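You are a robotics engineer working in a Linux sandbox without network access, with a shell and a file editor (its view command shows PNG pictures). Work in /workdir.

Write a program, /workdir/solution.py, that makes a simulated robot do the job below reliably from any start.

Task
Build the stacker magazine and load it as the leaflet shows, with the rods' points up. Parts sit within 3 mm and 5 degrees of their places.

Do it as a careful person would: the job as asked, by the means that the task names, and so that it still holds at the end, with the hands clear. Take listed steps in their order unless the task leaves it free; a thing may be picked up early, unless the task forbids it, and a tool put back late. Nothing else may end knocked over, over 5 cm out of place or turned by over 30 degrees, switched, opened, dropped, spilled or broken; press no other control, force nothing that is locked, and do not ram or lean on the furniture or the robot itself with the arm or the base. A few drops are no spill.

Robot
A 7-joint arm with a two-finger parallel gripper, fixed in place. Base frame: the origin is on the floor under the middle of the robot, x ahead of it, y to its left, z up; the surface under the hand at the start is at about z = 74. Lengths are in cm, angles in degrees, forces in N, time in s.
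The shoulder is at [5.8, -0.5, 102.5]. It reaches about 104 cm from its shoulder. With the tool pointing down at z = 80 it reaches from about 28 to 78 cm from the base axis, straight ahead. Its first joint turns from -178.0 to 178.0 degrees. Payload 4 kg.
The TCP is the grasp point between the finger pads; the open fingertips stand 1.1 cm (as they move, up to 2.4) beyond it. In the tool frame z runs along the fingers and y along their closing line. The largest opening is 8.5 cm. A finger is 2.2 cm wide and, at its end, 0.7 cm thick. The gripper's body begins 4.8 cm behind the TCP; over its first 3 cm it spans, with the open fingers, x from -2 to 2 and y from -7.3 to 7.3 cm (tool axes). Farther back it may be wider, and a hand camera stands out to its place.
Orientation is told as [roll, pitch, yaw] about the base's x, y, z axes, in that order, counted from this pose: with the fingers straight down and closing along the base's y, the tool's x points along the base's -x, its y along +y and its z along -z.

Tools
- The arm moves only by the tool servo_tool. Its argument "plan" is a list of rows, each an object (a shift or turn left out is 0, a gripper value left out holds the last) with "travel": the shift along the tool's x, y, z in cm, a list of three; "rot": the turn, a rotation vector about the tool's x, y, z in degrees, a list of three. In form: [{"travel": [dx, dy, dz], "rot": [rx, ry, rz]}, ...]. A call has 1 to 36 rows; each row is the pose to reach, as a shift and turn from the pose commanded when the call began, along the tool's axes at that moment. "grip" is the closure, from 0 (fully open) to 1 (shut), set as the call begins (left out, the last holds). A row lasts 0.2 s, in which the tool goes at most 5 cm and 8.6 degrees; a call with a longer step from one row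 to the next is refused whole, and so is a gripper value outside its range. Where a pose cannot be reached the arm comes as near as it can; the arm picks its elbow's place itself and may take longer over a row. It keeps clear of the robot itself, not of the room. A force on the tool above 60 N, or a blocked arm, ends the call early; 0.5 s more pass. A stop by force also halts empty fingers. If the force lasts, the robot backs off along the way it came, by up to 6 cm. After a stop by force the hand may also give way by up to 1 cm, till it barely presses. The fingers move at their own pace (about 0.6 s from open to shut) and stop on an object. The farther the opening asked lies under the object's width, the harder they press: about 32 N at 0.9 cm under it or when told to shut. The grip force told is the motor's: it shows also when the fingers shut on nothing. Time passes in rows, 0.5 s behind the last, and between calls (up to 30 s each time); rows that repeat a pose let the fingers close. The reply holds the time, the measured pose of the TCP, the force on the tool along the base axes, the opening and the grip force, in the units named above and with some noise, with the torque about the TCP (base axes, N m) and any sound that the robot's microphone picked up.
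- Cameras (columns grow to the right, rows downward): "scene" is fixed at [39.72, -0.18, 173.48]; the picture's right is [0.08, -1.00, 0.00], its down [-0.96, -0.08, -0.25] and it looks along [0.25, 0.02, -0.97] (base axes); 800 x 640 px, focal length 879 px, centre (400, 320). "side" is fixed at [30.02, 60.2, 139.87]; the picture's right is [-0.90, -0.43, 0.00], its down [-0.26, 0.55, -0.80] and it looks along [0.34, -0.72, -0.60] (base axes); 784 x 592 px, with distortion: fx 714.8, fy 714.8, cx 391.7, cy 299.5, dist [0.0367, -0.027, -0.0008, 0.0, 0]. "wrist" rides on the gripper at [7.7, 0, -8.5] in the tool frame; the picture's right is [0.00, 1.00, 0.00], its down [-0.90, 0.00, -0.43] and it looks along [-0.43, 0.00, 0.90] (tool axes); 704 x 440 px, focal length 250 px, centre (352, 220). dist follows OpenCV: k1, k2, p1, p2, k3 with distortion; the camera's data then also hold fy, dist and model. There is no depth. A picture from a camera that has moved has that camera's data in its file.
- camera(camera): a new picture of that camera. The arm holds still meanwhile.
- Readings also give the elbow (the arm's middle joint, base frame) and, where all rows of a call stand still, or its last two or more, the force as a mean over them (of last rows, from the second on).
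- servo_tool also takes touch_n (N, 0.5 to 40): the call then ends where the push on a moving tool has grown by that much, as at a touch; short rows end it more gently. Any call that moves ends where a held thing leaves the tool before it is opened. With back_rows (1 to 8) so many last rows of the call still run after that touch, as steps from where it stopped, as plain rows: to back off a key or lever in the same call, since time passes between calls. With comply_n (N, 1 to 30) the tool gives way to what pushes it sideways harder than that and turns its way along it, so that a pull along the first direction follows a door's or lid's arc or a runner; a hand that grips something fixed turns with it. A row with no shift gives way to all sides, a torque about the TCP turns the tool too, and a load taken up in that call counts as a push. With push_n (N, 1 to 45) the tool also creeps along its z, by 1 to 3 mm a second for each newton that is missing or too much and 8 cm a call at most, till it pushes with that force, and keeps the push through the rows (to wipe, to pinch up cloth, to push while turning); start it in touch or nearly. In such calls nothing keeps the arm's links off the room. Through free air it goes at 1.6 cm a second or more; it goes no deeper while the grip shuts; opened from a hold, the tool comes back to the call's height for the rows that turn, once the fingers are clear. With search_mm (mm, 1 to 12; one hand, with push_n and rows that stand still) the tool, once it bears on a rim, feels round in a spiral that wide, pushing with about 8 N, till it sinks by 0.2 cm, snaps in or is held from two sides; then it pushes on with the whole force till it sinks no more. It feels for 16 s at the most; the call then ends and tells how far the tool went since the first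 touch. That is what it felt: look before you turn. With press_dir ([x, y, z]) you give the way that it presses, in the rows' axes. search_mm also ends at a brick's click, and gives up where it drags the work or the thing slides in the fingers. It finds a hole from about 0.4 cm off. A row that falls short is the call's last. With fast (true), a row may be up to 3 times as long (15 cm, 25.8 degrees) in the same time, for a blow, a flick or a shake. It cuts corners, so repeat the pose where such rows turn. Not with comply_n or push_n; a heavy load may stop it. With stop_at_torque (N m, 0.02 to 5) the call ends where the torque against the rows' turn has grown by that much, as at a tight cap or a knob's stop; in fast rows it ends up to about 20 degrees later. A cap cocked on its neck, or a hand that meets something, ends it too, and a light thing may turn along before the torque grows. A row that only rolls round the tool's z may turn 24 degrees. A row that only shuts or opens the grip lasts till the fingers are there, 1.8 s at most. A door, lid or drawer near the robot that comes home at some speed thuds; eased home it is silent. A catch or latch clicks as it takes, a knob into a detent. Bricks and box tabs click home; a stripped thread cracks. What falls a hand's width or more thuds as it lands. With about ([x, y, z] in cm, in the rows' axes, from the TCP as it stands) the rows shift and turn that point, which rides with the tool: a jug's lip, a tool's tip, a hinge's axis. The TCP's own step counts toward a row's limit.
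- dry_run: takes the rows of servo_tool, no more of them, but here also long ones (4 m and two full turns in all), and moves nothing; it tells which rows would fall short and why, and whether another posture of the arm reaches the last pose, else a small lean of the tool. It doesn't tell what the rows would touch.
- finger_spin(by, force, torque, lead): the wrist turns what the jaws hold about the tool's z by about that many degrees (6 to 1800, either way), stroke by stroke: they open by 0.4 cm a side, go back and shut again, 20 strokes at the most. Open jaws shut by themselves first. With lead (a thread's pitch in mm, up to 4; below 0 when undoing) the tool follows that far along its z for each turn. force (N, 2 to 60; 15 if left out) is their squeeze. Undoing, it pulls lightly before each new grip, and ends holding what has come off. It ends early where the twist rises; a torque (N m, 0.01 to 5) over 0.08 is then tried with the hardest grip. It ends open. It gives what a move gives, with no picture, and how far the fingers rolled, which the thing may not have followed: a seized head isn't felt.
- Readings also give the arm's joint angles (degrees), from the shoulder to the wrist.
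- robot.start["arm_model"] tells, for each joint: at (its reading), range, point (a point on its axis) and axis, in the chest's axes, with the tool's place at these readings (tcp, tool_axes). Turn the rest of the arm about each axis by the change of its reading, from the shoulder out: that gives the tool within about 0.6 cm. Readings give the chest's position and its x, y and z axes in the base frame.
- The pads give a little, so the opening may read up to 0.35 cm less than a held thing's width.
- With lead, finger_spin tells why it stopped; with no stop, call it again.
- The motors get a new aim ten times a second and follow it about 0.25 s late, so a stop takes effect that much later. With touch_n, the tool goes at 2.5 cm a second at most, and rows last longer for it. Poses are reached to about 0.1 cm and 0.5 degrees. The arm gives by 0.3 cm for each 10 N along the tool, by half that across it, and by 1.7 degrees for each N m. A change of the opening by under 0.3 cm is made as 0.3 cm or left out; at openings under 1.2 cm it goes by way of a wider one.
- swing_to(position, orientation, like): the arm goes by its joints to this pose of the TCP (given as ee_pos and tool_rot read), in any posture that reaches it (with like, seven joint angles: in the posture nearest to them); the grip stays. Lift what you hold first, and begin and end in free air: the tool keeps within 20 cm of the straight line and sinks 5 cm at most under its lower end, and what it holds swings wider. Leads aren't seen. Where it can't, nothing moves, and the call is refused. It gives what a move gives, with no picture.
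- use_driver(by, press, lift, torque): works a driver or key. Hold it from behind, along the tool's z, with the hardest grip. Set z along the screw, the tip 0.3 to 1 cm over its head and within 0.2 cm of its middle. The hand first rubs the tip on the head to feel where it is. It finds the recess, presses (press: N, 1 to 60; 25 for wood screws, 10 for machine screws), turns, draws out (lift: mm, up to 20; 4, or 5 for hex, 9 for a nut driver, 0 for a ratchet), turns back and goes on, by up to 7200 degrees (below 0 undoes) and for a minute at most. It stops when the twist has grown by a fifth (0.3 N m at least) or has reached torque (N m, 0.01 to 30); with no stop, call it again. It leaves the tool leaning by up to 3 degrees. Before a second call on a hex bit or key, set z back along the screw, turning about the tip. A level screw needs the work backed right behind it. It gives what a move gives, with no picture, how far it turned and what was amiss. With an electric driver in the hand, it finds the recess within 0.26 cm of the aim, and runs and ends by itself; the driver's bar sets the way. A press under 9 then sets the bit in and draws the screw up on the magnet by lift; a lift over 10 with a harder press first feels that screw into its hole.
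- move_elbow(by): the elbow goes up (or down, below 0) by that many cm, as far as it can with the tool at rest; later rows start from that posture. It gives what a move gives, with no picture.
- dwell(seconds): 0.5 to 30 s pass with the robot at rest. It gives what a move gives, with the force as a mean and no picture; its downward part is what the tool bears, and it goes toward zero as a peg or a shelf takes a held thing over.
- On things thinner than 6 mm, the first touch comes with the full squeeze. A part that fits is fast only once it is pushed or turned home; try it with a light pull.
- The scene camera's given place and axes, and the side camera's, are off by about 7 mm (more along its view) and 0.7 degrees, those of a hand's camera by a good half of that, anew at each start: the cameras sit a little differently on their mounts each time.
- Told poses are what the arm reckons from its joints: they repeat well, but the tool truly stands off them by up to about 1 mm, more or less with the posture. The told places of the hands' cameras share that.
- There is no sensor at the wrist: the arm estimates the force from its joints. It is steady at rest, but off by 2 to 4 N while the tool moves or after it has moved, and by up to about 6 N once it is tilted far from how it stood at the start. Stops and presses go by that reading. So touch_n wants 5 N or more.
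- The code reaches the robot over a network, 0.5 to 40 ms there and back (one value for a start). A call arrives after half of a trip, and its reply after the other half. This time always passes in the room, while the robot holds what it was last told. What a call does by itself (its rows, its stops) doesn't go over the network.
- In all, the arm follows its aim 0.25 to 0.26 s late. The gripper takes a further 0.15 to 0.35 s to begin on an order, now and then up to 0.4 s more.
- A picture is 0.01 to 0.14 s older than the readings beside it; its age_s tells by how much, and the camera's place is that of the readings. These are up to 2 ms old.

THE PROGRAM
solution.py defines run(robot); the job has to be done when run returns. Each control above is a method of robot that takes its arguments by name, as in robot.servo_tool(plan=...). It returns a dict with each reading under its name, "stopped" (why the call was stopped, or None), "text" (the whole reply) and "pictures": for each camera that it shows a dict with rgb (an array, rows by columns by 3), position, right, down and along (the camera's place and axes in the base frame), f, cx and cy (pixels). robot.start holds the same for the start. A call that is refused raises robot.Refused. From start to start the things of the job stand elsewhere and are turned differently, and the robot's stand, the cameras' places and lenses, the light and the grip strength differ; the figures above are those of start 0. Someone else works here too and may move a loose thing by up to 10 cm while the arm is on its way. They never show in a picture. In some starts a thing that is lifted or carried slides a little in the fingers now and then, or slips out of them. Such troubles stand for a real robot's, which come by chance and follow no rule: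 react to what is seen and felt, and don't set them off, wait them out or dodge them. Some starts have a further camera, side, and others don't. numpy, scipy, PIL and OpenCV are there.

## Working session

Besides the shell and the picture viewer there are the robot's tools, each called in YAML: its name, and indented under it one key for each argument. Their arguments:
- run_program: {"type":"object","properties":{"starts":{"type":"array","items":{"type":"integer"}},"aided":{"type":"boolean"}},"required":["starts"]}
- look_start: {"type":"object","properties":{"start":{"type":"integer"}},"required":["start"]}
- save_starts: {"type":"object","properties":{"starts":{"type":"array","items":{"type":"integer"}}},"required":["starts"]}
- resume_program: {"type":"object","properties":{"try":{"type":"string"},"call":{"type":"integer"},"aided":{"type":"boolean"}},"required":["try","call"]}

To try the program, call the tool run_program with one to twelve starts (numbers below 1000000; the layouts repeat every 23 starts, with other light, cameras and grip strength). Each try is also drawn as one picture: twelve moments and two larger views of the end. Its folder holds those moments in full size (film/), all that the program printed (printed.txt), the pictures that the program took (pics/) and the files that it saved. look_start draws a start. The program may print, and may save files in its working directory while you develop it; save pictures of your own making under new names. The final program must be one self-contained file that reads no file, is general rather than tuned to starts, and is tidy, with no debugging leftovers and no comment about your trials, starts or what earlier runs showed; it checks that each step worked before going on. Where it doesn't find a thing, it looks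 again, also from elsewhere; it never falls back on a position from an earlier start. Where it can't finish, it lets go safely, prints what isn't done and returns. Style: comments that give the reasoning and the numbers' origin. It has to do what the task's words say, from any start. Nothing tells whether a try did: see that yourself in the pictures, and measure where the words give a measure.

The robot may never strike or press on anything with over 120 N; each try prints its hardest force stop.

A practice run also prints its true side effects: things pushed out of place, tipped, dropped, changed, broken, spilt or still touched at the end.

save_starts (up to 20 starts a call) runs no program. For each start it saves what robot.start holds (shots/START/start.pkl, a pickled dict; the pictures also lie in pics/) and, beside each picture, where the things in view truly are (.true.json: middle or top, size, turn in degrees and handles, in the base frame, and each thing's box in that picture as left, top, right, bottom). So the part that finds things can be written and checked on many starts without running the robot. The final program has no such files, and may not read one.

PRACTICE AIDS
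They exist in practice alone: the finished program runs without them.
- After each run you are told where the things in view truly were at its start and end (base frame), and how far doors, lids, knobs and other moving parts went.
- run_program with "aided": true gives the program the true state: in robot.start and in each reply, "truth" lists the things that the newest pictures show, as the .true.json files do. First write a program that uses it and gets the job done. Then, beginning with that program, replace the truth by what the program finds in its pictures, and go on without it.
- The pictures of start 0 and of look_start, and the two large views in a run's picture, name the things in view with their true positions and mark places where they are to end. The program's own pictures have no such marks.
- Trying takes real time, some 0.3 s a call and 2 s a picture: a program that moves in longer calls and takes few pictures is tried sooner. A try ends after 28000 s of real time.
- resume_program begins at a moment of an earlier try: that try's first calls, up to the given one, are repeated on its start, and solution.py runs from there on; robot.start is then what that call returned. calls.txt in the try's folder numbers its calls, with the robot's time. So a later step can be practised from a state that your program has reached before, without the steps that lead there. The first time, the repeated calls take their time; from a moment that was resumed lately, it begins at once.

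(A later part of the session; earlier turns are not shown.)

```bash
cd /workdir && cat src/c_arm.py src/d_planning.py src/z_dev.py
```

```text
# --------------------------------------------------------------------------------------------
# Moving
# --------------------------------------------------------------------------------------------

class Mishap(Exception):
    """A step went wrong in a way that a fresh look and another try may mend."""


class Unfinished(Exception):
    """The job can't go on."""


CLEAR_Z = 84.5      # 1.1 cm over the points of the seated rods, the tallest things on the table


def lifted(hand, held=None):
    """The hand raised until it, and the thing that it holds, pass over the rods."""
    points = corners(hand_blocks(0.0 if held is None else held.shape.width) + [CAMERA_BLOCK])
    if held is not None:
        points = np.r_[points, carry(held.pose, held.shape.hull())]
    return raised(hand, max(0.0, CLEAR_Z - carry(hand, points)[:, 2].min()))


class Arm:
    """Takes the hand to poses in the base frame, and keeps track of what it holds."""

    def __init__(self, robot):
        self.robot = robot
        self.held = None        # a Thing in the hand's frame
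        self.read(robot.start)
        self.aim = self.pose    # the commanded pose, from which a call's rows count
        picture = robot.start["pictures"]["wrist"]
        camera = frame(picture["position"])
        camera[:3, :3] = np.transpose([picture[axis] for axis in ("right", "down", "along")])
        self.mount = inv(self.pose) @ camera

    def read(self, reply):
        turn = Rotation.from_euler("xyz", reply["tool_rot"], degrees=True)
        self.pose = frame(reply["ee_pos"], turn.as_rotvec(degrees=True)) @ np.diag([-1, 1, -1, 1])
        self.opening = reply["gripper_width"]
        self.last_joint = reply["joint angles"][-1]

    def look(self):
        picture = self.robot.camera(camera="wrist")["pictures"]["wrist"]
        return View(picture, self.pose, self.opening, self.mount)

    def servo(self, poses, **options):
        """Runs one call through these poses. Tells whether it was stopped early."""
        steps = [inv(self.aim) @ pose for pose in poses]
        reply = self.robot.servo_tool(plan=[{"travel": place_of(step).tolist(), "rot": turn_of(step).tolist()}
                                            for step in steps], **options)
        self.read(reply)
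        stopped = bool(reply["stopped"]) or norm(place_of(self.pose) - place_of(poses[-1])) > 1.0
        self.aim = self.pose if stopped else poses[-1]
        if self.held and self.opening < self.held.shape.width - 0.6:
            name, self.held = self.held.shape.name, None
            raise Mishap(f"the {name} slipped out of the fingers")
        return stopped

    def path(self, goal, step):
        """Poses from the aim to the goal, in rows of at most step cm and 8 degrees.

        The hand turns the way that keeps the last joint in range. The wrist, not the TCP, goes
        straight over the table, so that all poses between two reachable ones are reachable too.
        """
        start = self.aim
        twist = self.last_joint + wrapped(twist_of(start) - self.last_joint)
        turn = twist_of(goal) + bearing_of(goal) - twist - bearing_of(start)
        lean = turn_of(inv(frame(turn=turn * UP) @ start) @ goal)

        def pose_at(share):
            pose = frame(turn=share * turn * UP) @ start @ frame(turn=share * lean)
            pose[:3, 3] += (1 - share) * wrist_of(start) + share * wrist_of(goal) - wrist_of(pose)
            return at_height(pose, (1 - share) * start[2, 3] + share * goal[2, 3])

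        for rows in count(1):
            poses = [pose_at(share) for share in np.linspace(0, 1, rows + 1)]
            if rows * 8 >= abs(turn) + norm(lean) and all(
                    norm(place_of(a) - place_of(b)) <= step for a, b in zip(poses, poses[1:])):
                return poses[1:]

    def follow(self, goal, step, rest=0, **options):
        """Goes to the goal and rests there for so many rows, unless it is stopped. Tells whether it was."""
        poses = self.path(goal, step) + [goal] * rest
        # A call has 36 rows at most, and its turn has to stay under half a circle.
        per_call = 36 if abs(twist_of(goal) - self.last_joint) < 60 else 20
        return any(self.servo(poses[first:first + per_call], **options)
                   for first in range(0, len(poses), per_call))

    def move(self, goal, step=4.5):
        """Goes through free air. A picture may be 0.14 s old, so the arm is given time to settle."""
        if self.follow(goal, step, rest=2):
            raise Mishap("the arm was stopped on its way")
        # After a stop the commanded pose is known only roughly. Readings in free air scatter
        # round it by half a millimetre, so each of them draws the estimate a little closer.
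        error = inv(self.aim) @ self.pose
        self.aim = self.aim @ frame(0.25 * place_of(error), 0.25 * turn_of(error))

    def lower(self, goal, step=0.5, touch=8.0):
        """Goes down to the goal or to a touch. Tells how far above the goal the hand ended."""
        if self.follow(goal, step, touch_n=touch):
            self.aim = at_height(goal, self.pose[2, 3])
        return self.pose[2, 3] - goal[2, 3]

    def rise(self, step=3.0):
        goal = lifted(self.aim, self.held)
        if goal[2, 3] > self.aim[2, 3] + 0.3:
            self.move(goal, step)

    def travel(self, goal):
        """Goes up clear of everything, and over to the goal or the place above it."""
        self.rise()
        self.move(lifted(goal, self.held))

    def open_to(self, opening):
        self.held = None
        self.servo([self.aim], grip=1 - opening / FULL_OPENING)

# --------------------------------------------------------------------------------------------
# Choosing how to hold a part
# --------------------------------------------------------------------------------------------

@dataclass(frozen=True)
class Handling:
    depths: tuple       # how far the fingertips go below the part's top, best first
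    take: float         # the opening on the way down to the part
    leave: float        # the opening that lets it go between the rods


# A rod is held over the pads' whole length, so that it can't swivel. On the 8 mm parts the tips
# stay 1 mm above the underside, clear of the table and of what the part is put on.
HANDLING = {ROD: Handling((3.8,), 2.6, 2.4),
            PLATE: Handling((0.7, 0.5, 0.35), 7.0, 6.6),
            SLUG: Handling((1.3,), 6.8, 6.0),
            DISC: Handling((0.7,), 6.6, 6.0)}


def grips(shape):
    """Ways to hold a part, as (cost, the hand's pose in the part's frame).

    The hand is best upright, in the middle and deep. Pitching it brings the wrist nearer to the
    shoulder; the part then sits towards the fingertips' lower corner.
    """
    depths = HANDLING[shape].depths
    headings = range(0, 360, 15 if shape.round else 180)
    shifts, rolls = ((0,), (0,)) if shape.round else ((0, -1.5, 1.5, -3, 3), (0, -3, 3))
    for heading, pitch, depth, shift, roll in product(headings, (0, 10, 20, 30, 40), depths, shifts, rolls):
        to_corner = 0.02 * pitch
        sunk = depth - (1.1 - to_corner) * np.sin(np.radians(pitch))
        yield (0.12 * pitch + 0.4 * abs(shift) + 8 * (depths[0] - depth) + 0.7 * abs(roll),
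               frame((shift, 0, -sunk), (roll, 0, 0)) @ hand_at((0, 0, 0), heading, pitch)
               @ frame((to_corner, 0, -fingertip(shape.width))))


def solid(thing):
    """Points over a thing's top and down its sides, to the table."""
    top = carry(thing.pose, thing.shape.top())
    rim = carry(thing.pose, thing.shape.rim()[0])
    return np.concatenate([top] + [rim - depth * UP for depth in np.arange(0, top[:, 2].max() - TABLE_Z, 0.7)])


def clearance(hand, opening, obstacles):
    """The least gap between the hand and the obstacles' points.

    The points go down to the table, so this holds for the hand's way down from above too.
    """
    ranges = np.sort(hand_blocks(opening) + [CAMERA_BLOCK, WRIST_BLOCK], axis=-1)
    points = carry(inv(hand), obstacles)
    points = points[(abs(points[:, :2]) < 12).all(axis=1)][:, None]
    outside = np.maximum(np.maximum(ranges[..., 0] - points, points - ranges[..., 1]), 0)
    return norm(outside, axis=-1).min(initial=np.inf)


def awkwardness(hand, held, opening, obstacles, table_z):
    """The cost of a pose at which the fingers open from a held thing; infinite where it won't do."""
    if not (in_reach(hand) and in_reach(lifted(hand, held))):
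        return np.inf
    openings = (opening, held.shape.width)
    if min(carry(hand, corners(hand_blocks(w) + [CAMERA_BLOCK]))[:, 2].min() for w in openings) < table_z:
        return np.inf
    gap = min(clearance(hand, w, obstacles) for w in openings)
    return np.inf if gap < 0.25 else 2 * max(0.0, 1 - gap) ** 2 + 0.003 * abs(twist_of(hand))


def seats(shape, place):
    """All poses in which a part sits in a place; it may be turned about its own axis."""
    return [place @ frame(turn=turn * UP) for turn in range(0, 360, 15 if shape.round else 180)]

# ---- development wrapper
import pickle, time, traceback
np.set_printoptions(suppress=True, precision=2, linewidth=170)
class Rec:
    def __init__(s, robot):
        s.r = robot; s.start = robot.start; s.Refused = robot.Refused; s.t = 0; s.truth = []
        s.log = [("start", {}, s.strip(robot.start))]
    def strip(s, rep):
        d = {k: v for k, v in rep.items() if k != "pictures"}
        d["pictures"] = {c: {k: v for k, v in p.items() if k != "rgb"} for c, p in (rep.get("pictures") or {}).items()}
        return d
    def __getattr__(s, n):
        def f(**kw):
            rep = getattr(s.r, n)(**kw); s.log.append((n, kw, s.strip(rep))); s.t = rep.get("t", s.t)
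            if rep.get("truth") is not None and n == "camera": s.truth = rep["truth"]
            if rep.get("stopped") and "as much as was asked" not in rep["stopped"]: say("STOP", rep["stopped"][:170])
            return rep
        return f
REC = None
import builtins
OUT = open("log.txt", "w")
def say(*a): builtins.print(f"[{len(REC.log)-1:3d} {REC.t:4.0f}]" if REC else "", *a, file=OUT, flush=True)
def print(*a): builtins.print(f"[{len(REC.log)-1}]", *a); say("PRINT", *a)
def show(x):
    if isinstance(x, Thing): return f"{x.shape.name}@{show(x.pose)}"
    if isinstance(x, np.ndarray) and x.shape == (4, 4): return f"{place_of(x)}h{heading_of(x):.0f}l{lean_of(x):.1f}"
    if isinstance(x, (tuple, list)): return "(" + ", ".join(map(show, x)) + ")"
    if isinstance(x, (float, np.floating)): return f"{x:.2f}"
    if isinstance(x, (View, Job, Arm, Bench)): return "."
    if isinstance(x, Shape): return x.name
    if isinstance(x, np.ndarray) and x.size > 9: return "."
    return str(x)
def trace(owner, name, post=None, args=True):
    old = getattr(owner, name, None) if owner else globals().get(name)
    if old is None: return
    def new(*a, **k):
        r = old(*a, **k)
        say(name, " ".join(s for s in map(show, a) if s.strip("(., )")) if args else "", "->", show(r), post(*a) if post else "")
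        return r
    setattr(owner, name, new) if owner else globals().__setitem__(name, new)
_rec = recognise
def recognise(g, v, *a):
    r = _rec(g, v, *a); global LAST; LAST = r[1]; return r
def true_near(name, p):
    c = [t for t in REC.truth if t["name"].endswith(name.split()[-1])]
    if not c: return ""
    t = min(c, key=lambda t: norm(np.array(t["centre"]) - p))
    return f"TRUE {t['centre']} y{t['yaw']} t{t['tilt']}"
def held_truth(job, *a):
    h = job.arm.held; p = job.arm.pose @ h.pose @ frame((0, 0, -h.shape.height / 2))
    return f"held {show(h.pose)} mid {place_of(p)} " + true_near(h.shape.name, place_of(p))
trace(None, "calibrate", args=False)
trace(Job, "feel_height")
trace(Job, "get_bearings", lambda j: np.save("mount.npy", j.arm.mount))
trace(Bench, "take_stock", lambda b, v: str(len(b.slots)) + " slots " + show(b.loose) + show(b.rack), args=False)
trace(Bench, "refresh", lambda b, t, v: f"sup {LAST:.2f} " + true_near(t.shape.name, place_of(t.pose)))
trace(Job, "best_grip", args=False)
trace(Job, "check_hold", held_truth)
trace(Job, "is_seated")
trace(Job, "set_aside")
trace(Job, "insert", lambda j, h: show(j.arm.pose))
_run = run
def run(robot):
    global REC
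    REC = Rec(robot); t0 = time.process_time()
    try: _run(REC)
    except Exception: print(traceback.format_exc())
    finally:
        pickle.dump(REC.log, open("calls.pkl", "wb")); say("cpu", time.process_time() - t0)
```

```bash
cd /workdir && cat src/e_bench.py
```

```text
# --------------------------------------------------------------------------------------------
# What is where
# --------------------------------------------------------------------------------------------

TABLE_MIDDLE, TABLE_HALF = np.array([62.0, 3.0]), (34.0, 55.0)      # the arm's working area
SEEN = 0.6          # a real rim has at least this share of it on edges, look-alikes have less


class Bench:
    """The things on the table, as last seen."""

    def __init__(self):
        self.z = TABLE_Z
        self.base = self.rack = None
        self.slots = []                     # the rod block's holes that have a rod
        self.loose = []
        self.fitted = []                    # what is in the magazine, in the base's frame
        self.scenery = np.empty((0, 3))
        self.views = []

    def levels(self, shape):
        """The heights of a thing's top when it lies flat."""
        return [self.z + shape.height + floor for floor in (0, REST_HEIGHT)[:1 + (shape in (PLATE, DISC))]]

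    def search(self, shape, views, centre=TABLE_MIDDLE, half=TABLE_HALF):
        """The things of a shape that lie on the table or on a rest, best first."""
        found = [recognise([guess], views, 0.8)
                 for z in self.levels(shape) for guess in spot(shape, views, z, centre, half)]
        things = []
        for thing, support in sorted(found, key=lambda pair: -pair[1]):
            if support > SEEN and lean_of(thing.pose) < 30 and all(apart(thing.pose, other.pose) > 3 for other in things):
                things.append(thing)
        return things

    def refresh(self, thing, views):
        """Updates a thing's pose from the views; someone may have moved it by 10 cm. Tells if it was seen."""
        flat = [Thing(thing.shape, frame((*thing.pose[:2, 3], z), heading_of(thing.pose) * UP))
                for z in self.levels(thing.shape) if abs(z - thing.pose[2, 3]) < 0.6]
        found, support = recognise(flat + [thing], views)
        if support < SEEN + 0.1 or apart(found.pose, thing.pose) > 0.8:
            others = [other for other in self.loose if other is not thing and other.shape is thing.shape]
            near = [new for new in self.search(thing.shape, views, place_of(thing.pose), 12)
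                    if not self.in_magazine(new) and all(apart(new.pose, o.pose) > 3 for o in others)]
            if near:
                found = min(near, key=lambda new: apart(new.pose, thing.pose))
            elif support < SEEN:
                return False
        thing.pose = turned_like(found.pose, thing.pose)
        return True

    def in_magazine(self, thing):
        return any(part.shape is thing.shape and apart(self.base.pose @ part.pose, thing.pose) < 1.5
                   for part in self.fitted)

    def take_stock(self, views):
        """Finds everything anew in views of the whole table."""
        self.views = views
        for block in ("base", "rack"):
            known = getattr(self, block)
            for thing in self.search(BASE if block == "base" else RACK, views)[:1]:
                setattr(self, block, Thing(thing.shape, turned_like(thing.pose, known.pose)) if known else thing)
        self.slots = [slot for slot in RACK_HOLES if self.rack and not any(self.is_empty(slot, view) for view in views)]
        self.loose = [thing for shape in (PLATE, SLUG, DISC) for thing in self.search(shape, views)
                      if not self.in_magazine(thing)]
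        self.scenery = np.r_[self.rests(views), self.leaflet(views)]

    def is_empty(self, slot, view):
        """An empty hole is at most a third as bright as the block round it, a rod's foot two thirds."""
        hole, around = (view.pixels(carry(self.rack.pose, radius * ROD.rim()[1] + (*slot, 0))) for radius in (0.3, 1.2))
        blue = view.smooth[..., 2]
        return (view.sample(view.clear, around).min() > 0.99
                and np.median(view.sample(blue, hole)) < 0.46 * np.median(view.sample(blue, around)))

    def rests(self, views):
        wood, _, grid = plan_view(views, "wood", self.z + REST_HEIGHT, TABLE_MIDDLE, TABLE_HALF, 0.4)
        points = grid[wood > 0.5]
        # Where a disc's orange blends into the green, it passes for wood.
        for disc in (thing for thing in self.loose if thing.shape is DISC):
            points = points[norm(points[:, :2] - disc.pose[:2, 3], axis=1) > DISC.width / 2 + 0.8]
        return points - 0.3 * UP    # so that a fingertip just above a rest counts as clear

    def leaflet(self, views):
        """Points over the leaflet, which stands behind the base and leans away."""
        behind = place_of(self.base.pose) + (22, 0, 0)
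        for foot in spot(LEAFLET, views, self.z, behind, (10, 20), least=0.3)[:1]:
            away = np.sign(foot.pose[0, 1])
            return carry(foot.pose, [(x, away * (z / np.tan(np.radians(LEAFLET_SLOPE)) - 2.5), z)
                                     for x in range(-24, 25) for z in range(28)])
        return np.empty((0, 3))

    def rod_in(self, slot):
        return Thing(ROD, self.rack.pose @ frame((*slot, ROD.height - RACK_HOLE_DEPTH)))

    def in_place(self, part):
        return Thing(part.shape, self.base.pose @ part.pose)

    def hide_fitted(self, view, z):
        """Masks what stands in the magazine above a height."""
        for thing in map(self.in_place, self.fitted):
            if thing.pose[2, 3] > z + 0.1:
                view.hide(np.maximum(carry(thing.pose, thing.shape.hull()), (-np.inf, -np.inf, z)))

    def obstacles(self, but=None):
        things = [self.base, self.rack, *map(self.rod_in, self.slots), *self.loose, *map(self.in_place, self.fitted)]
        return np.concatenate([self.scenery] + [
            solid(thing) for thing in things
            if not (but and thing.shape is but.shape and apart(thing.pose, but.pose) < 1)])

    def free_places(self, shape):
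        """Poses on the bare table with room for a part and for the fingers round it, nearest the base first."""
        step = 1.0
        bare, _, grid = plan_view(self.views, "table", self.z, TABLE_MIDDLE, TABLE_HALF, step)
        bare[cKDTree(self.obstacles()[:, :2]).query(grid[..., :2])[0] < step] = 0
        places = []
        for heading in [0] if shape.round else range(0, 180, 30):
            room = footprint(shape, heading, step, 2.5, 16)
            fits = cv2.filter2D(bare, -1, room / room.sum(), borderType=cv2.BORDER_CONSTANT) > 0.985
            places += [frame(point + shape.height * UP, heading * UP) for point in grid[::2, ::2][fits[::2, ::2]]]
        return places
```

```bash
cd /workdir && cat src/f_job.py
```

```text
# --------------------------------------------------------------------------------------------
# The job
# --------------------------------------------------------------------------------------------

# Three ways to see the whole table in four pictures from 35 cm: the hand's x, first y and heading.
SURVEYS = ((58, -30, -90), (55, -36, 90), (48, -22, -90))
# Views of the base from all sides tell the camera's mount from the base's place:
# shift from the base's middle, heading and pitch.
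CALIBRATION = (((-1, 3), -90, 0), ((-11, 3), -90, 0), ((1, 0), 0, 20), ((-10, 0), 0, -15), ((-2, -3), 90, 0))
# A hole's chamfer takes a rod from 1 mm off, so these shifts cover 3 mm all round.
PROBES = [(0, 0)] + [(radius * np.cos(angle), radius * np.sin(angle)) for radius, places in ((0.14, 6), (0.28, 12))
                     for angle in np.linspace(0, 2 * np.pi, places, endpoint=False)]
ATTEMPTS = 7


def steps():
    """The leaflet's steps: each part with its place in the base's frame."""
    for x, y in sorted(BASE_HOLES, key=lambda hole: -hole[1]):
        yield Thing(ROD, frame((x, y, ROD.height - BASE_HOLE_DEPTH)))
    top = PLATE.height
    yield Thing(PLATE, frame((0, 0, top)))
    for shape in (SLUG, DISC, SLUG):
        top += shape.height
        for x in POCKETS:
            yield Thing(shape, frame((x, 0, top)))


class Job:
    def __init__(self, robot):
        self.arm = Arm(robot)
        self.bench = Bench()
        self.surveys = cycle(SURVEYS)

    # ---- looking round

    def look_round(self):
        """Four views of the table, each time from another side."""
        x, first, heading = next(self.surveys)
        views = []
        for y in sorted(first + 22 * np.arange(4), reverse=bool(self.arm.pose[1, 3] > 3)):
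            self.arm.travel(hand_at((x, y, 100), heading))
            views.append(self.arm.look())
        return views

    def get_bearings(self):
        """Finds the base, calibrates the camera on it, and then finds the rest."""
        arm, bench = self.arm, self.bench
        for _ in SURVEYS:
            views = self.look_round()
            for guess in spot(BASE, views, TABLE_Z + BASE.height, TABLE_MIDDLE, TABLE_HALF):
                _, base, support = calibrate(arm.mount, guess, views)
                if support > 0.75:      # the leaflet's grey panels reach 0.6
                    close = []
                    for shift, heading, pitch in CALIBRATION:
                        arm.travel(within_reach(hand_at(place_of(base.pose) + (*shift, 11), heading, pitch)))
                        close.append(arm.look())
                    # The pictures alone leave the height open by 2 mm.
                    felt = self.feel_height(place_of(base.pose))
                    if abs(felt - base.pose[2, 3]) < 0.6:
                        base.pose = at_height(base.pose, felt)
                    arm.mount, bench.base, _ = calibrate(arm.mount, base, views + close, z_slack=0.0)
                    bench.z = bench.base.pose[2, 3] - BASE.height
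                    bench.take_stock(views)
                    return
        raise Unfinished("the base was not found")

    def feel_height(self, point):
        """Touches a top at about this point with the shut fingers, and tells how high it is."""
        arm = self.arm
        hand = hand_over(point) @ frame((0.6, 0, -fingertip(0.0)))      # a pitched hand touches with this corner
        arm.travel(raised(hand, 3.0))
        arm.open_to(0.0)
        if arm.lower(raised(hand, 0.7)) < 0.3:
            arm.lower(raised(hand, -0.8), step=0.15, touch=7.0)
        felt = carry(arm.pose, corners(hand_blocks(0.0)))[:, 2].min() + 0.07      # the tips give by that much
        arm.move(raised(hand, 3.0))
        return felt

    # ---- choosing poses

    def best_seat(self, held, place, obstacles):
        """The cost and the hand's pose that put a held thing into a place."""
        hands = [seat @ inv(held.pose) for seat in seats(held.shape, place)]
        # It does no harm if the hand is stopped 3 mm short.
        costs = [awkwardness(raised(hand, 0.3), held, HANDLING[held.shape].leave, obstacles, self.bench.z)
                 for hand in hands]
        return min(costs), hands[np.argmin(costs)]

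    def best_grip(self, thing, place):
        """The hand's pose in the thing's frame. If no grip allows to put it in its place, any that lifts it."""
        obstacles = self.bench.obstacles(but=thing)
        options = []
        for cost, grip in grips(thing.shape):
            held = Thing(thing.shape, inv(grip))
            cost += awkwardness(thing.pose @ grip, held, HANDLING[thing.shape].take, obstacles, self.bench.z)
            if cost < np.inf:
                options.append((cost, grip, held))
        if not options:
            return None
        options.sort(key=lambda option: option[0])
        for cost, grip, held in options[:40]:
            if cost < options[0][0] + 1.5 and self.best_seat(held, place, obstacles)[0] < np.inf:
                return grip
        return options[0][1]

    # ---- taking

    def choose(self, shape):
        """The nearest part of a shape, so that the way to the farther ones gets clear."""
        bench = self.bench
        things = [thing for thing in bench.loose if thing.shape is shape]
        if shape is ROD and bench.rack:
            things += map(bench.rod_in, bench.slots)
        if not things:
            raise Mishap(f"no {shape.name} is in sight")
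        return min(things, key=lambda thing: norm(place_of(thing.pose) - SHOULDER))

    def sight(self, thing, views):
        """Updates the pose of the thing that is to be taken, and tells by how far that changed it."""
        bench, before = self.bench, thing.pose
        if thing.shape is ROD:
            slot = inv(bench.rack.pose) @ thing.pose
            seen = bench.refresh(bench.rack, views)
            thing.pose = bench.rack.pose @ slot
        else:
            seen = bench.refresh(thing, views)
        if not seen:
            raise Mishap(f"the {thing.shape.name} is not where it was")
        hull = thing.shape.hull()
        return norm(carry(thing.pose, hull) - carry(before, hull), axis=1).max()

    def take(self, part):
        arm, bench, shape = self.arm, self.bench, part.shape
        thing = self.choose(shape)
        arm.rise()
        arm.open_to(HANDLING[shape].take)
        for _ in range(4):
            grip = self.best_grip(thing, bench.base.pose @ part.pose)
            arm.travel(hand_over(place_of(thing.pose)) if grip is None else thing.pose @ grip)
            views = [arm.look()]
            if self.sight(thing, views) > 0.8 or grip is None:
                continue
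            if shape is ROD:        # the hand is only just above its point already
                break
            if arm.lower(raised(thing.pose @ grip, HANDLING[shape].depths[0] + 1.8)) > 0.5:
                raise Mishap("something is in the hand's way")
            views.append(arm.look())
            if self.sight(thing, views[1:]) < 0.8 and self.sight(thing, views) < 0.8:
                break
        else:
            raise Mishap(f"the {shape.name} is not seen well or can't be reached")
        hand = thing.pose @ grip
        arm.move(at_height(hand, arm.aim[2, 3]))
        if arm.lower(hand) > 0.3:
            raise Mishap(f"the fingers don't get round the {shape.name}")
        arm.open_to(0.0)
        if shape is ROD:
            bench.slots = [slot for slot in bench.slots if apart(bench.rod_in(slot).pose, thing.pose) > 1]
        bench.loose = [other for other in bench.loose if other is not thing]
        if abs(arm.opening - shape.width) > 0.4:    # the pads give by up to 0.35 cm
            raise Mishap(f"the fingers did not shut on the {shape.name}")
        arm.held = Thing(shape, inv(arm.pose) @ thing.pose)
        arm.held.pose[1, 3] = 0     # the pads have centred it
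        arm.move(raised(arm.aim, 3.0), step=1.0)

    # ---- putting

    def check_hold(self, view):
        """Updates the held thing's pose in the hand, in case that it has slid."""
        held = self.arm.held
        guess = Thing(ROD_TIP if held.shape is ROD else held.shape, view.hand @ held.pose)
        if held.shape is ROD:
            found, support = fit(guess, [view], (0.3, 0.3, 0, 0, 0, 0), 0.25)
        else:
            found, support = recognise([guess], [view])
            if support > SEEN:
                held.pose = inv(view.hand) @ found.pose
        return support, place_of(inv(view.hand) @ found.pose)

    def line_up(self, hand):
        """Looks at the held thing and at the base, from above the seat or as near as both show."""
        arm, bench = self.arm, self.bench
        # A slug or a disc hides the base's one end, so the other has to be in the picture.
        # The plate hides all that is under it.
        middle = place_of(bench.base.pose) + 3 * hand[:3, 0]
        shifts = [(-11, 0, 0), (-6, 0, 22), (-14, 8, 22)]
        lookouts = [within_reach(lifted(placed(hand, middle + shift), arm.held)) for shift in shifts]
        if arm.held.shape is not PLATE:
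            lookouts.insert(0, hand if arm.held.shape is ROD else placed(hand, middle))
        for lookout in lookouts:
            arm.travel(lookout)
            view = arm.look()
            self.check_hold(view)
            view.hide(carry(view.hand @ arm.held.pose, arm.held.shape.hull()))
            bench.hide_fitted(view, bench.base.pose[2, 3])
            if bench.refresh(bench.base, [view]):
                return
        raise Mishap("the base is not where it was")

    def put(self, part):
        """Puts the held thing into its place. Tells False if it had to be set aside instead."""
        arm, bench = self.arm, self.bench

        def seat():
            return self.best_seat(arm.held, bench.base.pose @ part.pose, bench.obstacles())

        for _ in range(3):
            cost, hand = seat()
            if cost < np.inf:
                self.line_up(hand)
                cost, hand = seat()
            if cost == np.inf:
                self.set_aside()
                return False
            arm.travel(hand)
            if self.insert(hand):
                arm.open_to(HANDLING[part.shape].leave)
                arm.rise()
                return True
        raise Mishap(f"the {part.shape.name} does not go in")

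    def insert(self, hand):
        """Lowers the held thing to its seat. A rod that bears on the base probes round for its hole."""
        arm = self.arm
        is_rod = arm.held.shape is ROD
        if is_rod and arm.lower(raised(hand, BASE_HOLE_DEPTH + 0.6)) > 0.5:
            return False
        for shift in PROBES if is_rod else PROBES[:1]:
            goal = frame((*shift, -0.2)) @ hand
            if any(shift):
                arm.move(raised(arm.aim, 0.4))
                arm.move(at_height(goal, arm.aim[2, 3]))
            # A touch on a chamfer or on a rod's point passes; so go on as long as the thing sinks.
            before, gap = np.inf, arm.lower(goal, step=0.25)
            while 0.55 < gap < before - 0.15:
                before, gap = gap, arm.lower(goal, step=0.2)
            if gap <= 0.55:
                return True
        return False

    def set_aside(self):
        """Puts the held thing down on the bare table, where the hand can take it upright."""
        arm, bench, held = self.arm, self.bench, self.arm.held
        arm.rise()
        obstacles = bench.obstacles()
        places = [place for place in bench.free_places(held.shape) if 40 < norm(place[:2, 3]) < 68]
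        for place in sorted(places, key=lambda place: apart(place, arm.aim))[:60]:
            cost, hand = self.best_seat(held, place, obstacles)
            if cost < np.inf:
                arm.travel(hand)
                arm.lower(raised(hand, 1.0))
                arm.lower(raised(hand, -0.2), step=0.2, touch=6.0)
                bench.loose.append(Thing(held.shape, place))
                arm.open_to(HANDLING[held.shape].take)
                arm.rise()
                return
        raise Unfinished(f"there is no room to put down the {held.shape.name}")

    def is_seated(self, part):
        """Feels for a rod's point, which mirrors too much to be seen for sure; looks for the other parts."""
        arm, bench = self.arm, self.bench
        place = bench.in_place(part).pose
        if part.shape is ROD:
            return abs(self.feel_height(place_of(place)) - place[2, 3]) < 0.5
        for lookout in (arm.aim, *(hand_over(place_of(place) + 9 * UP, heading) for heading in (-90, 90))):
            arm.travel(lookout)
            view = arm.look()
            bench.hide_fitted(view, place[2, 3])
            found, support = fit(Thing(part.shape, place), [view], (0.3, 0.3, 0.5, 0, 0, 0), 0.25)
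            if support > 0.45 and norm(place_of(found.pose) - place_of(place)) < 0.5:
                return True
        return False

    # ---- the steps

    def add(self, part):
        """Fetches a part and fits it; after a mishap it looks round and tries again."""
        arm, bench = self.arm, self.bench
        for _ in range(ATTEMPTS):
            taken = False
            try:
                self.take(part)
                taken = True
                if not self.put(part):
                    continue
                if self.is_seated(part):
                    return
                raise Mishap(f"the {part.shape.name} is not found in its place")
            except Mishap as mishap:
                print(f"{mishap}; looking again")
            if arm.held:
                taken = False
                self.set_aside()
            arm.open_to(HANDLING[part.shape].take)
            bench.take_stock(self.look_round())
            if taken and self.is_seated(part):      # it may have fallen into its place
                return
        raise Unfinished(f"a {part.shape.name} could not be fitted")

    def withdraw(self):
        self.arm.rise()
        self.arm.travel(within_reach(at_height(self.arm.aim, 100)))


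def run(robot):
    job = Job(robot)
    to_do = list(steps())
    try:
        job.get_bearings()
        while to_do:
            job.add(to_do[0])
            job.bench.fitted.append(to_do.pop(0))
        print("The magazine is built and loaded.")
    except (Unfinished, Mishap, robot.Refused) as why:
        print(f"Stopped: {why}. Not fitted: {', '.join(part.shape.name for part in to_do)}.")
    job.withdraw()
```

```bash
cd /workdir && ls tmp runs && cat tmp/rp.py tmp/off.py tmp/sub.py tmp/sum.py tmp/mkexp.sh && ls runs/013_start227 && cat runs/013_start227/printed.txt | tail -30
```

```text
runs:
003_start21
004_start1
005_start1
006_start1
007_start1
008_start115
008_start116
008_start117
008_start118
008_start119
008_start120
008_start121
008_start122
008_start123
008_start124
008_start125
008_start126
009_start0
009_start1
009_start2
010_start1
010_start10
010_start11
010_start15
010_start21
010_start3
011_start13
011_start2
011_start5
012_start210
012_start214
012_start217
012_start222
012_start223
012_start228
013_start10
013_start15
013_start210
013_start213
013_start215
013_start227

tmp:
a.png
b.png
c.png
c.py
cal1.pkl
col.py
e1.py
e2.py
exp_drop.py
geo.py
geo2.py
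l1.png
l2.png
lib0.py
m.py
m0.png
m1.npy
m1.png
m2.npy
m2.png
m3.png
mkexp.sh
mont.py
off.py
rp.py
sub.py
sum.py
t.py
t2.py
t_fit.py
t_pl.py
t_seat.py
t_slot.py
t_sv.py
t_z.py
t_z2.py
exec(open('/workdir/tmp/off.py').read())
import os
class Run:
    def __init__(s,name,cal=True):
        s.d='/workdir/runs/'+name; s.log=pickle.load(open(s.d+'/calls.pkl','rb')); s.shots=[i for i,l in enumerate(s.log) if l[0]=='camera']
        st=s.log[0][2]; s.mount=told_mount({'pictures':st['pictures'],'rep':st})
        if os.path.exists(s.d+'/mount.npy'): s.mount=np.load(s.d+'/mount.npy')
        elif cal:
            V=[s.view(i) for i in s.shots[:9]]; g=spot(BASE,V[:4],76.6,TABLE_MIDDLE,TABLE_HALF)[0]; s.mount,s.base,r=calibrate(s.mount,g,V); np.save(s.d+'/mount.npy',s.mount)
    def rep(s,i):
        while 'ee_pos' not in s.log[i][2]: i-=1
        return s.log[i][2]
    def view(s,i):
        p=dict(s.log[i][2]['pictures']['wrist']); p['rgb']=cv2.imread(sorted(glob.glob(s.d+'/pics/*_wrist.png'))[-len(s.shots):][s.shots.index(i)])[...,::-1]
        r=s.rep(i); return View(p,hand_from(r),r['gripper_width'],s.mount)
    def truth(s,i): return s.log[i][2].get('truth') or []
def P(t): return f"{place_of(t.pose)} h{heading_of(t.pose):.1f} l{lean_of(t.pose):.1f}"
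import sys,pickle,glob,json,time,numpy as np,cv2
np.set_printoptions(suppress=True,precision=2,linewidth=170)
src=''.join(open(f).read() for f in sorted(glob.glob('/workdir/src/[a-f]_*.py')))
import types
S=types.ModuleType('S'); sys.modules['S']=S; exec(compile(src,'S','exec'),S.__dict__)
globals().update({k:v for k,v in S.__dict__.items() if not k.startswith('__')})
def hand_from(rep):
    p=frame(rep['ee_pos']); p[:3,:3]=Rotation.from_euler('xyz',rep['tool_rot'],degrees=True).as_matrix()@np.diag([-1,1,-1]); return p
def told_mount(l):
    p=l['pictures']['wrist']; c=frame(p['position']); c[:3,:3]=np.transpose([p[a] for a in('right','down','along')]); return inv(hand_from(l['rep']))@c
def views_of(log,mount=None):
    log=[l for l in log if 'wrist' in l['pictures']]
    if mount is None: mount=told_mount(log[0])
    return [View(l['pictures']['wrist'],hand_from(l['rep']),l['rep']['gripper_width'],mount) for l in log]
def draw(view,things,sc=2,mask=False):
    im=view.rgb[...,::-1].copy()
    if mask: im[...,2]+=60*(1-view.clear)
    im=cv2.resize(np.clip(im,0,255).astype('u1'),None,fx=sc,fy=sc,interpolation=cv2.INTER_CUBIC)
    for t in things:
        for u in view.pixels(carry(t.pose,view.rim(t)[0])):
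            if abs(u).max()<2000: cv2.circle(im,tuple(np.round((u+.5)*sc-.5).astype(int)),1,(255,0,255),-1)
    return im
def sub(p,a,b):
    p='/workdir/src/'+p if '/' not in p else p
    s=open(p).read(); assert s.count(a)==1,(p,a,s.count(a)); open(p,'w').write(s.replace(a,b))
import sys,re,glob,pickle,numpy as np
def vec(s): return np.array([float(x) for x in s.replace(',',' ').split()])
for d in sorted(glob.glob('/workdir/runs/'+sys.argv[1]+'*')):
    L=pickle.load(open(d+'/calls.pkl','rb')); out=[]; last=0
    for l in open(d+'/log.txt'):
        m=re.match(r'\[ *(\d+) +\d+\] (.*)',l)
        if not m: continue
        i,t=int(m[1]),m[2]
        m=re.match(r'check_hold +-> \((.*?),.*mid \[(.*?)\] TRUE \[(.*?)\] y\S+ t(\d+)',t)
        if m:
            e=vec(m[2])-vec(m[3])
            if np.linalg.norm(e[:2])>.25 or abs(e[2])>.3 or int(m[4])>2: out.append(f"[{i}] hold sup{m[1]} err{np.round(e,2)} tilt{m[4]}")
        m=re.match(r'refresh (.*?)@\[(.*?)\].*-> (\w+) sup (\S+)(?: TRUE \[(.*?)\])?',t)
        if m and (m[3]=='False' or m[5] and np.linalg.norm((vec(m[2])-vec(m[5]))[:2])>.35): out.append(f"[{i}] {t[:110]}")
        if t.startswith('insert'):
            if i-last>4 or 'False' in t: out.append(f"[{i}] insert calls {i-last} {'False' in t and 'FAILED' or ''}")
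        if re.match('STOP|PRINT|set_aside|INJ|lay',t) or 'is_seated' in t and 'False' in t: out.append(f"[{i}] {t[:100]}")
        if t.startswith('cpu'): out.append(t[:8])
        last=i
    F=max(np.linalg.norm(r.get('contact_force',0)) for _,_,r in L)
    print(d.split('/')[-1],f"maxF {F:.0f}",'; '.join(out))
#!/bin/sh
cd /workdir; ./build.sh dev; cat $1 >> solution.py; python -m py_compile solution.py
calls.pkl
calls.txt
film
film.png
log.txt
mount.npy
pics
printed.txt
solution.py
[53] the rod slipped out of the fingers; looking again
[116] the rod slipped out of the fingers; looking again
[152] the rod does not go in; looking again
[189] the rod does not go in; looking again
[204] no rod is in sight; looking again
[214] no rod is in sight; looking again
[223] no rod is in sight; looking again
[233] no rod is in sight; looking again
[243] Stopped: a rod could not be fitted. Not fitted: rod, rod, rod, lift plate, slug, slug, spacer disc, spacer disc, slug, slug.
```

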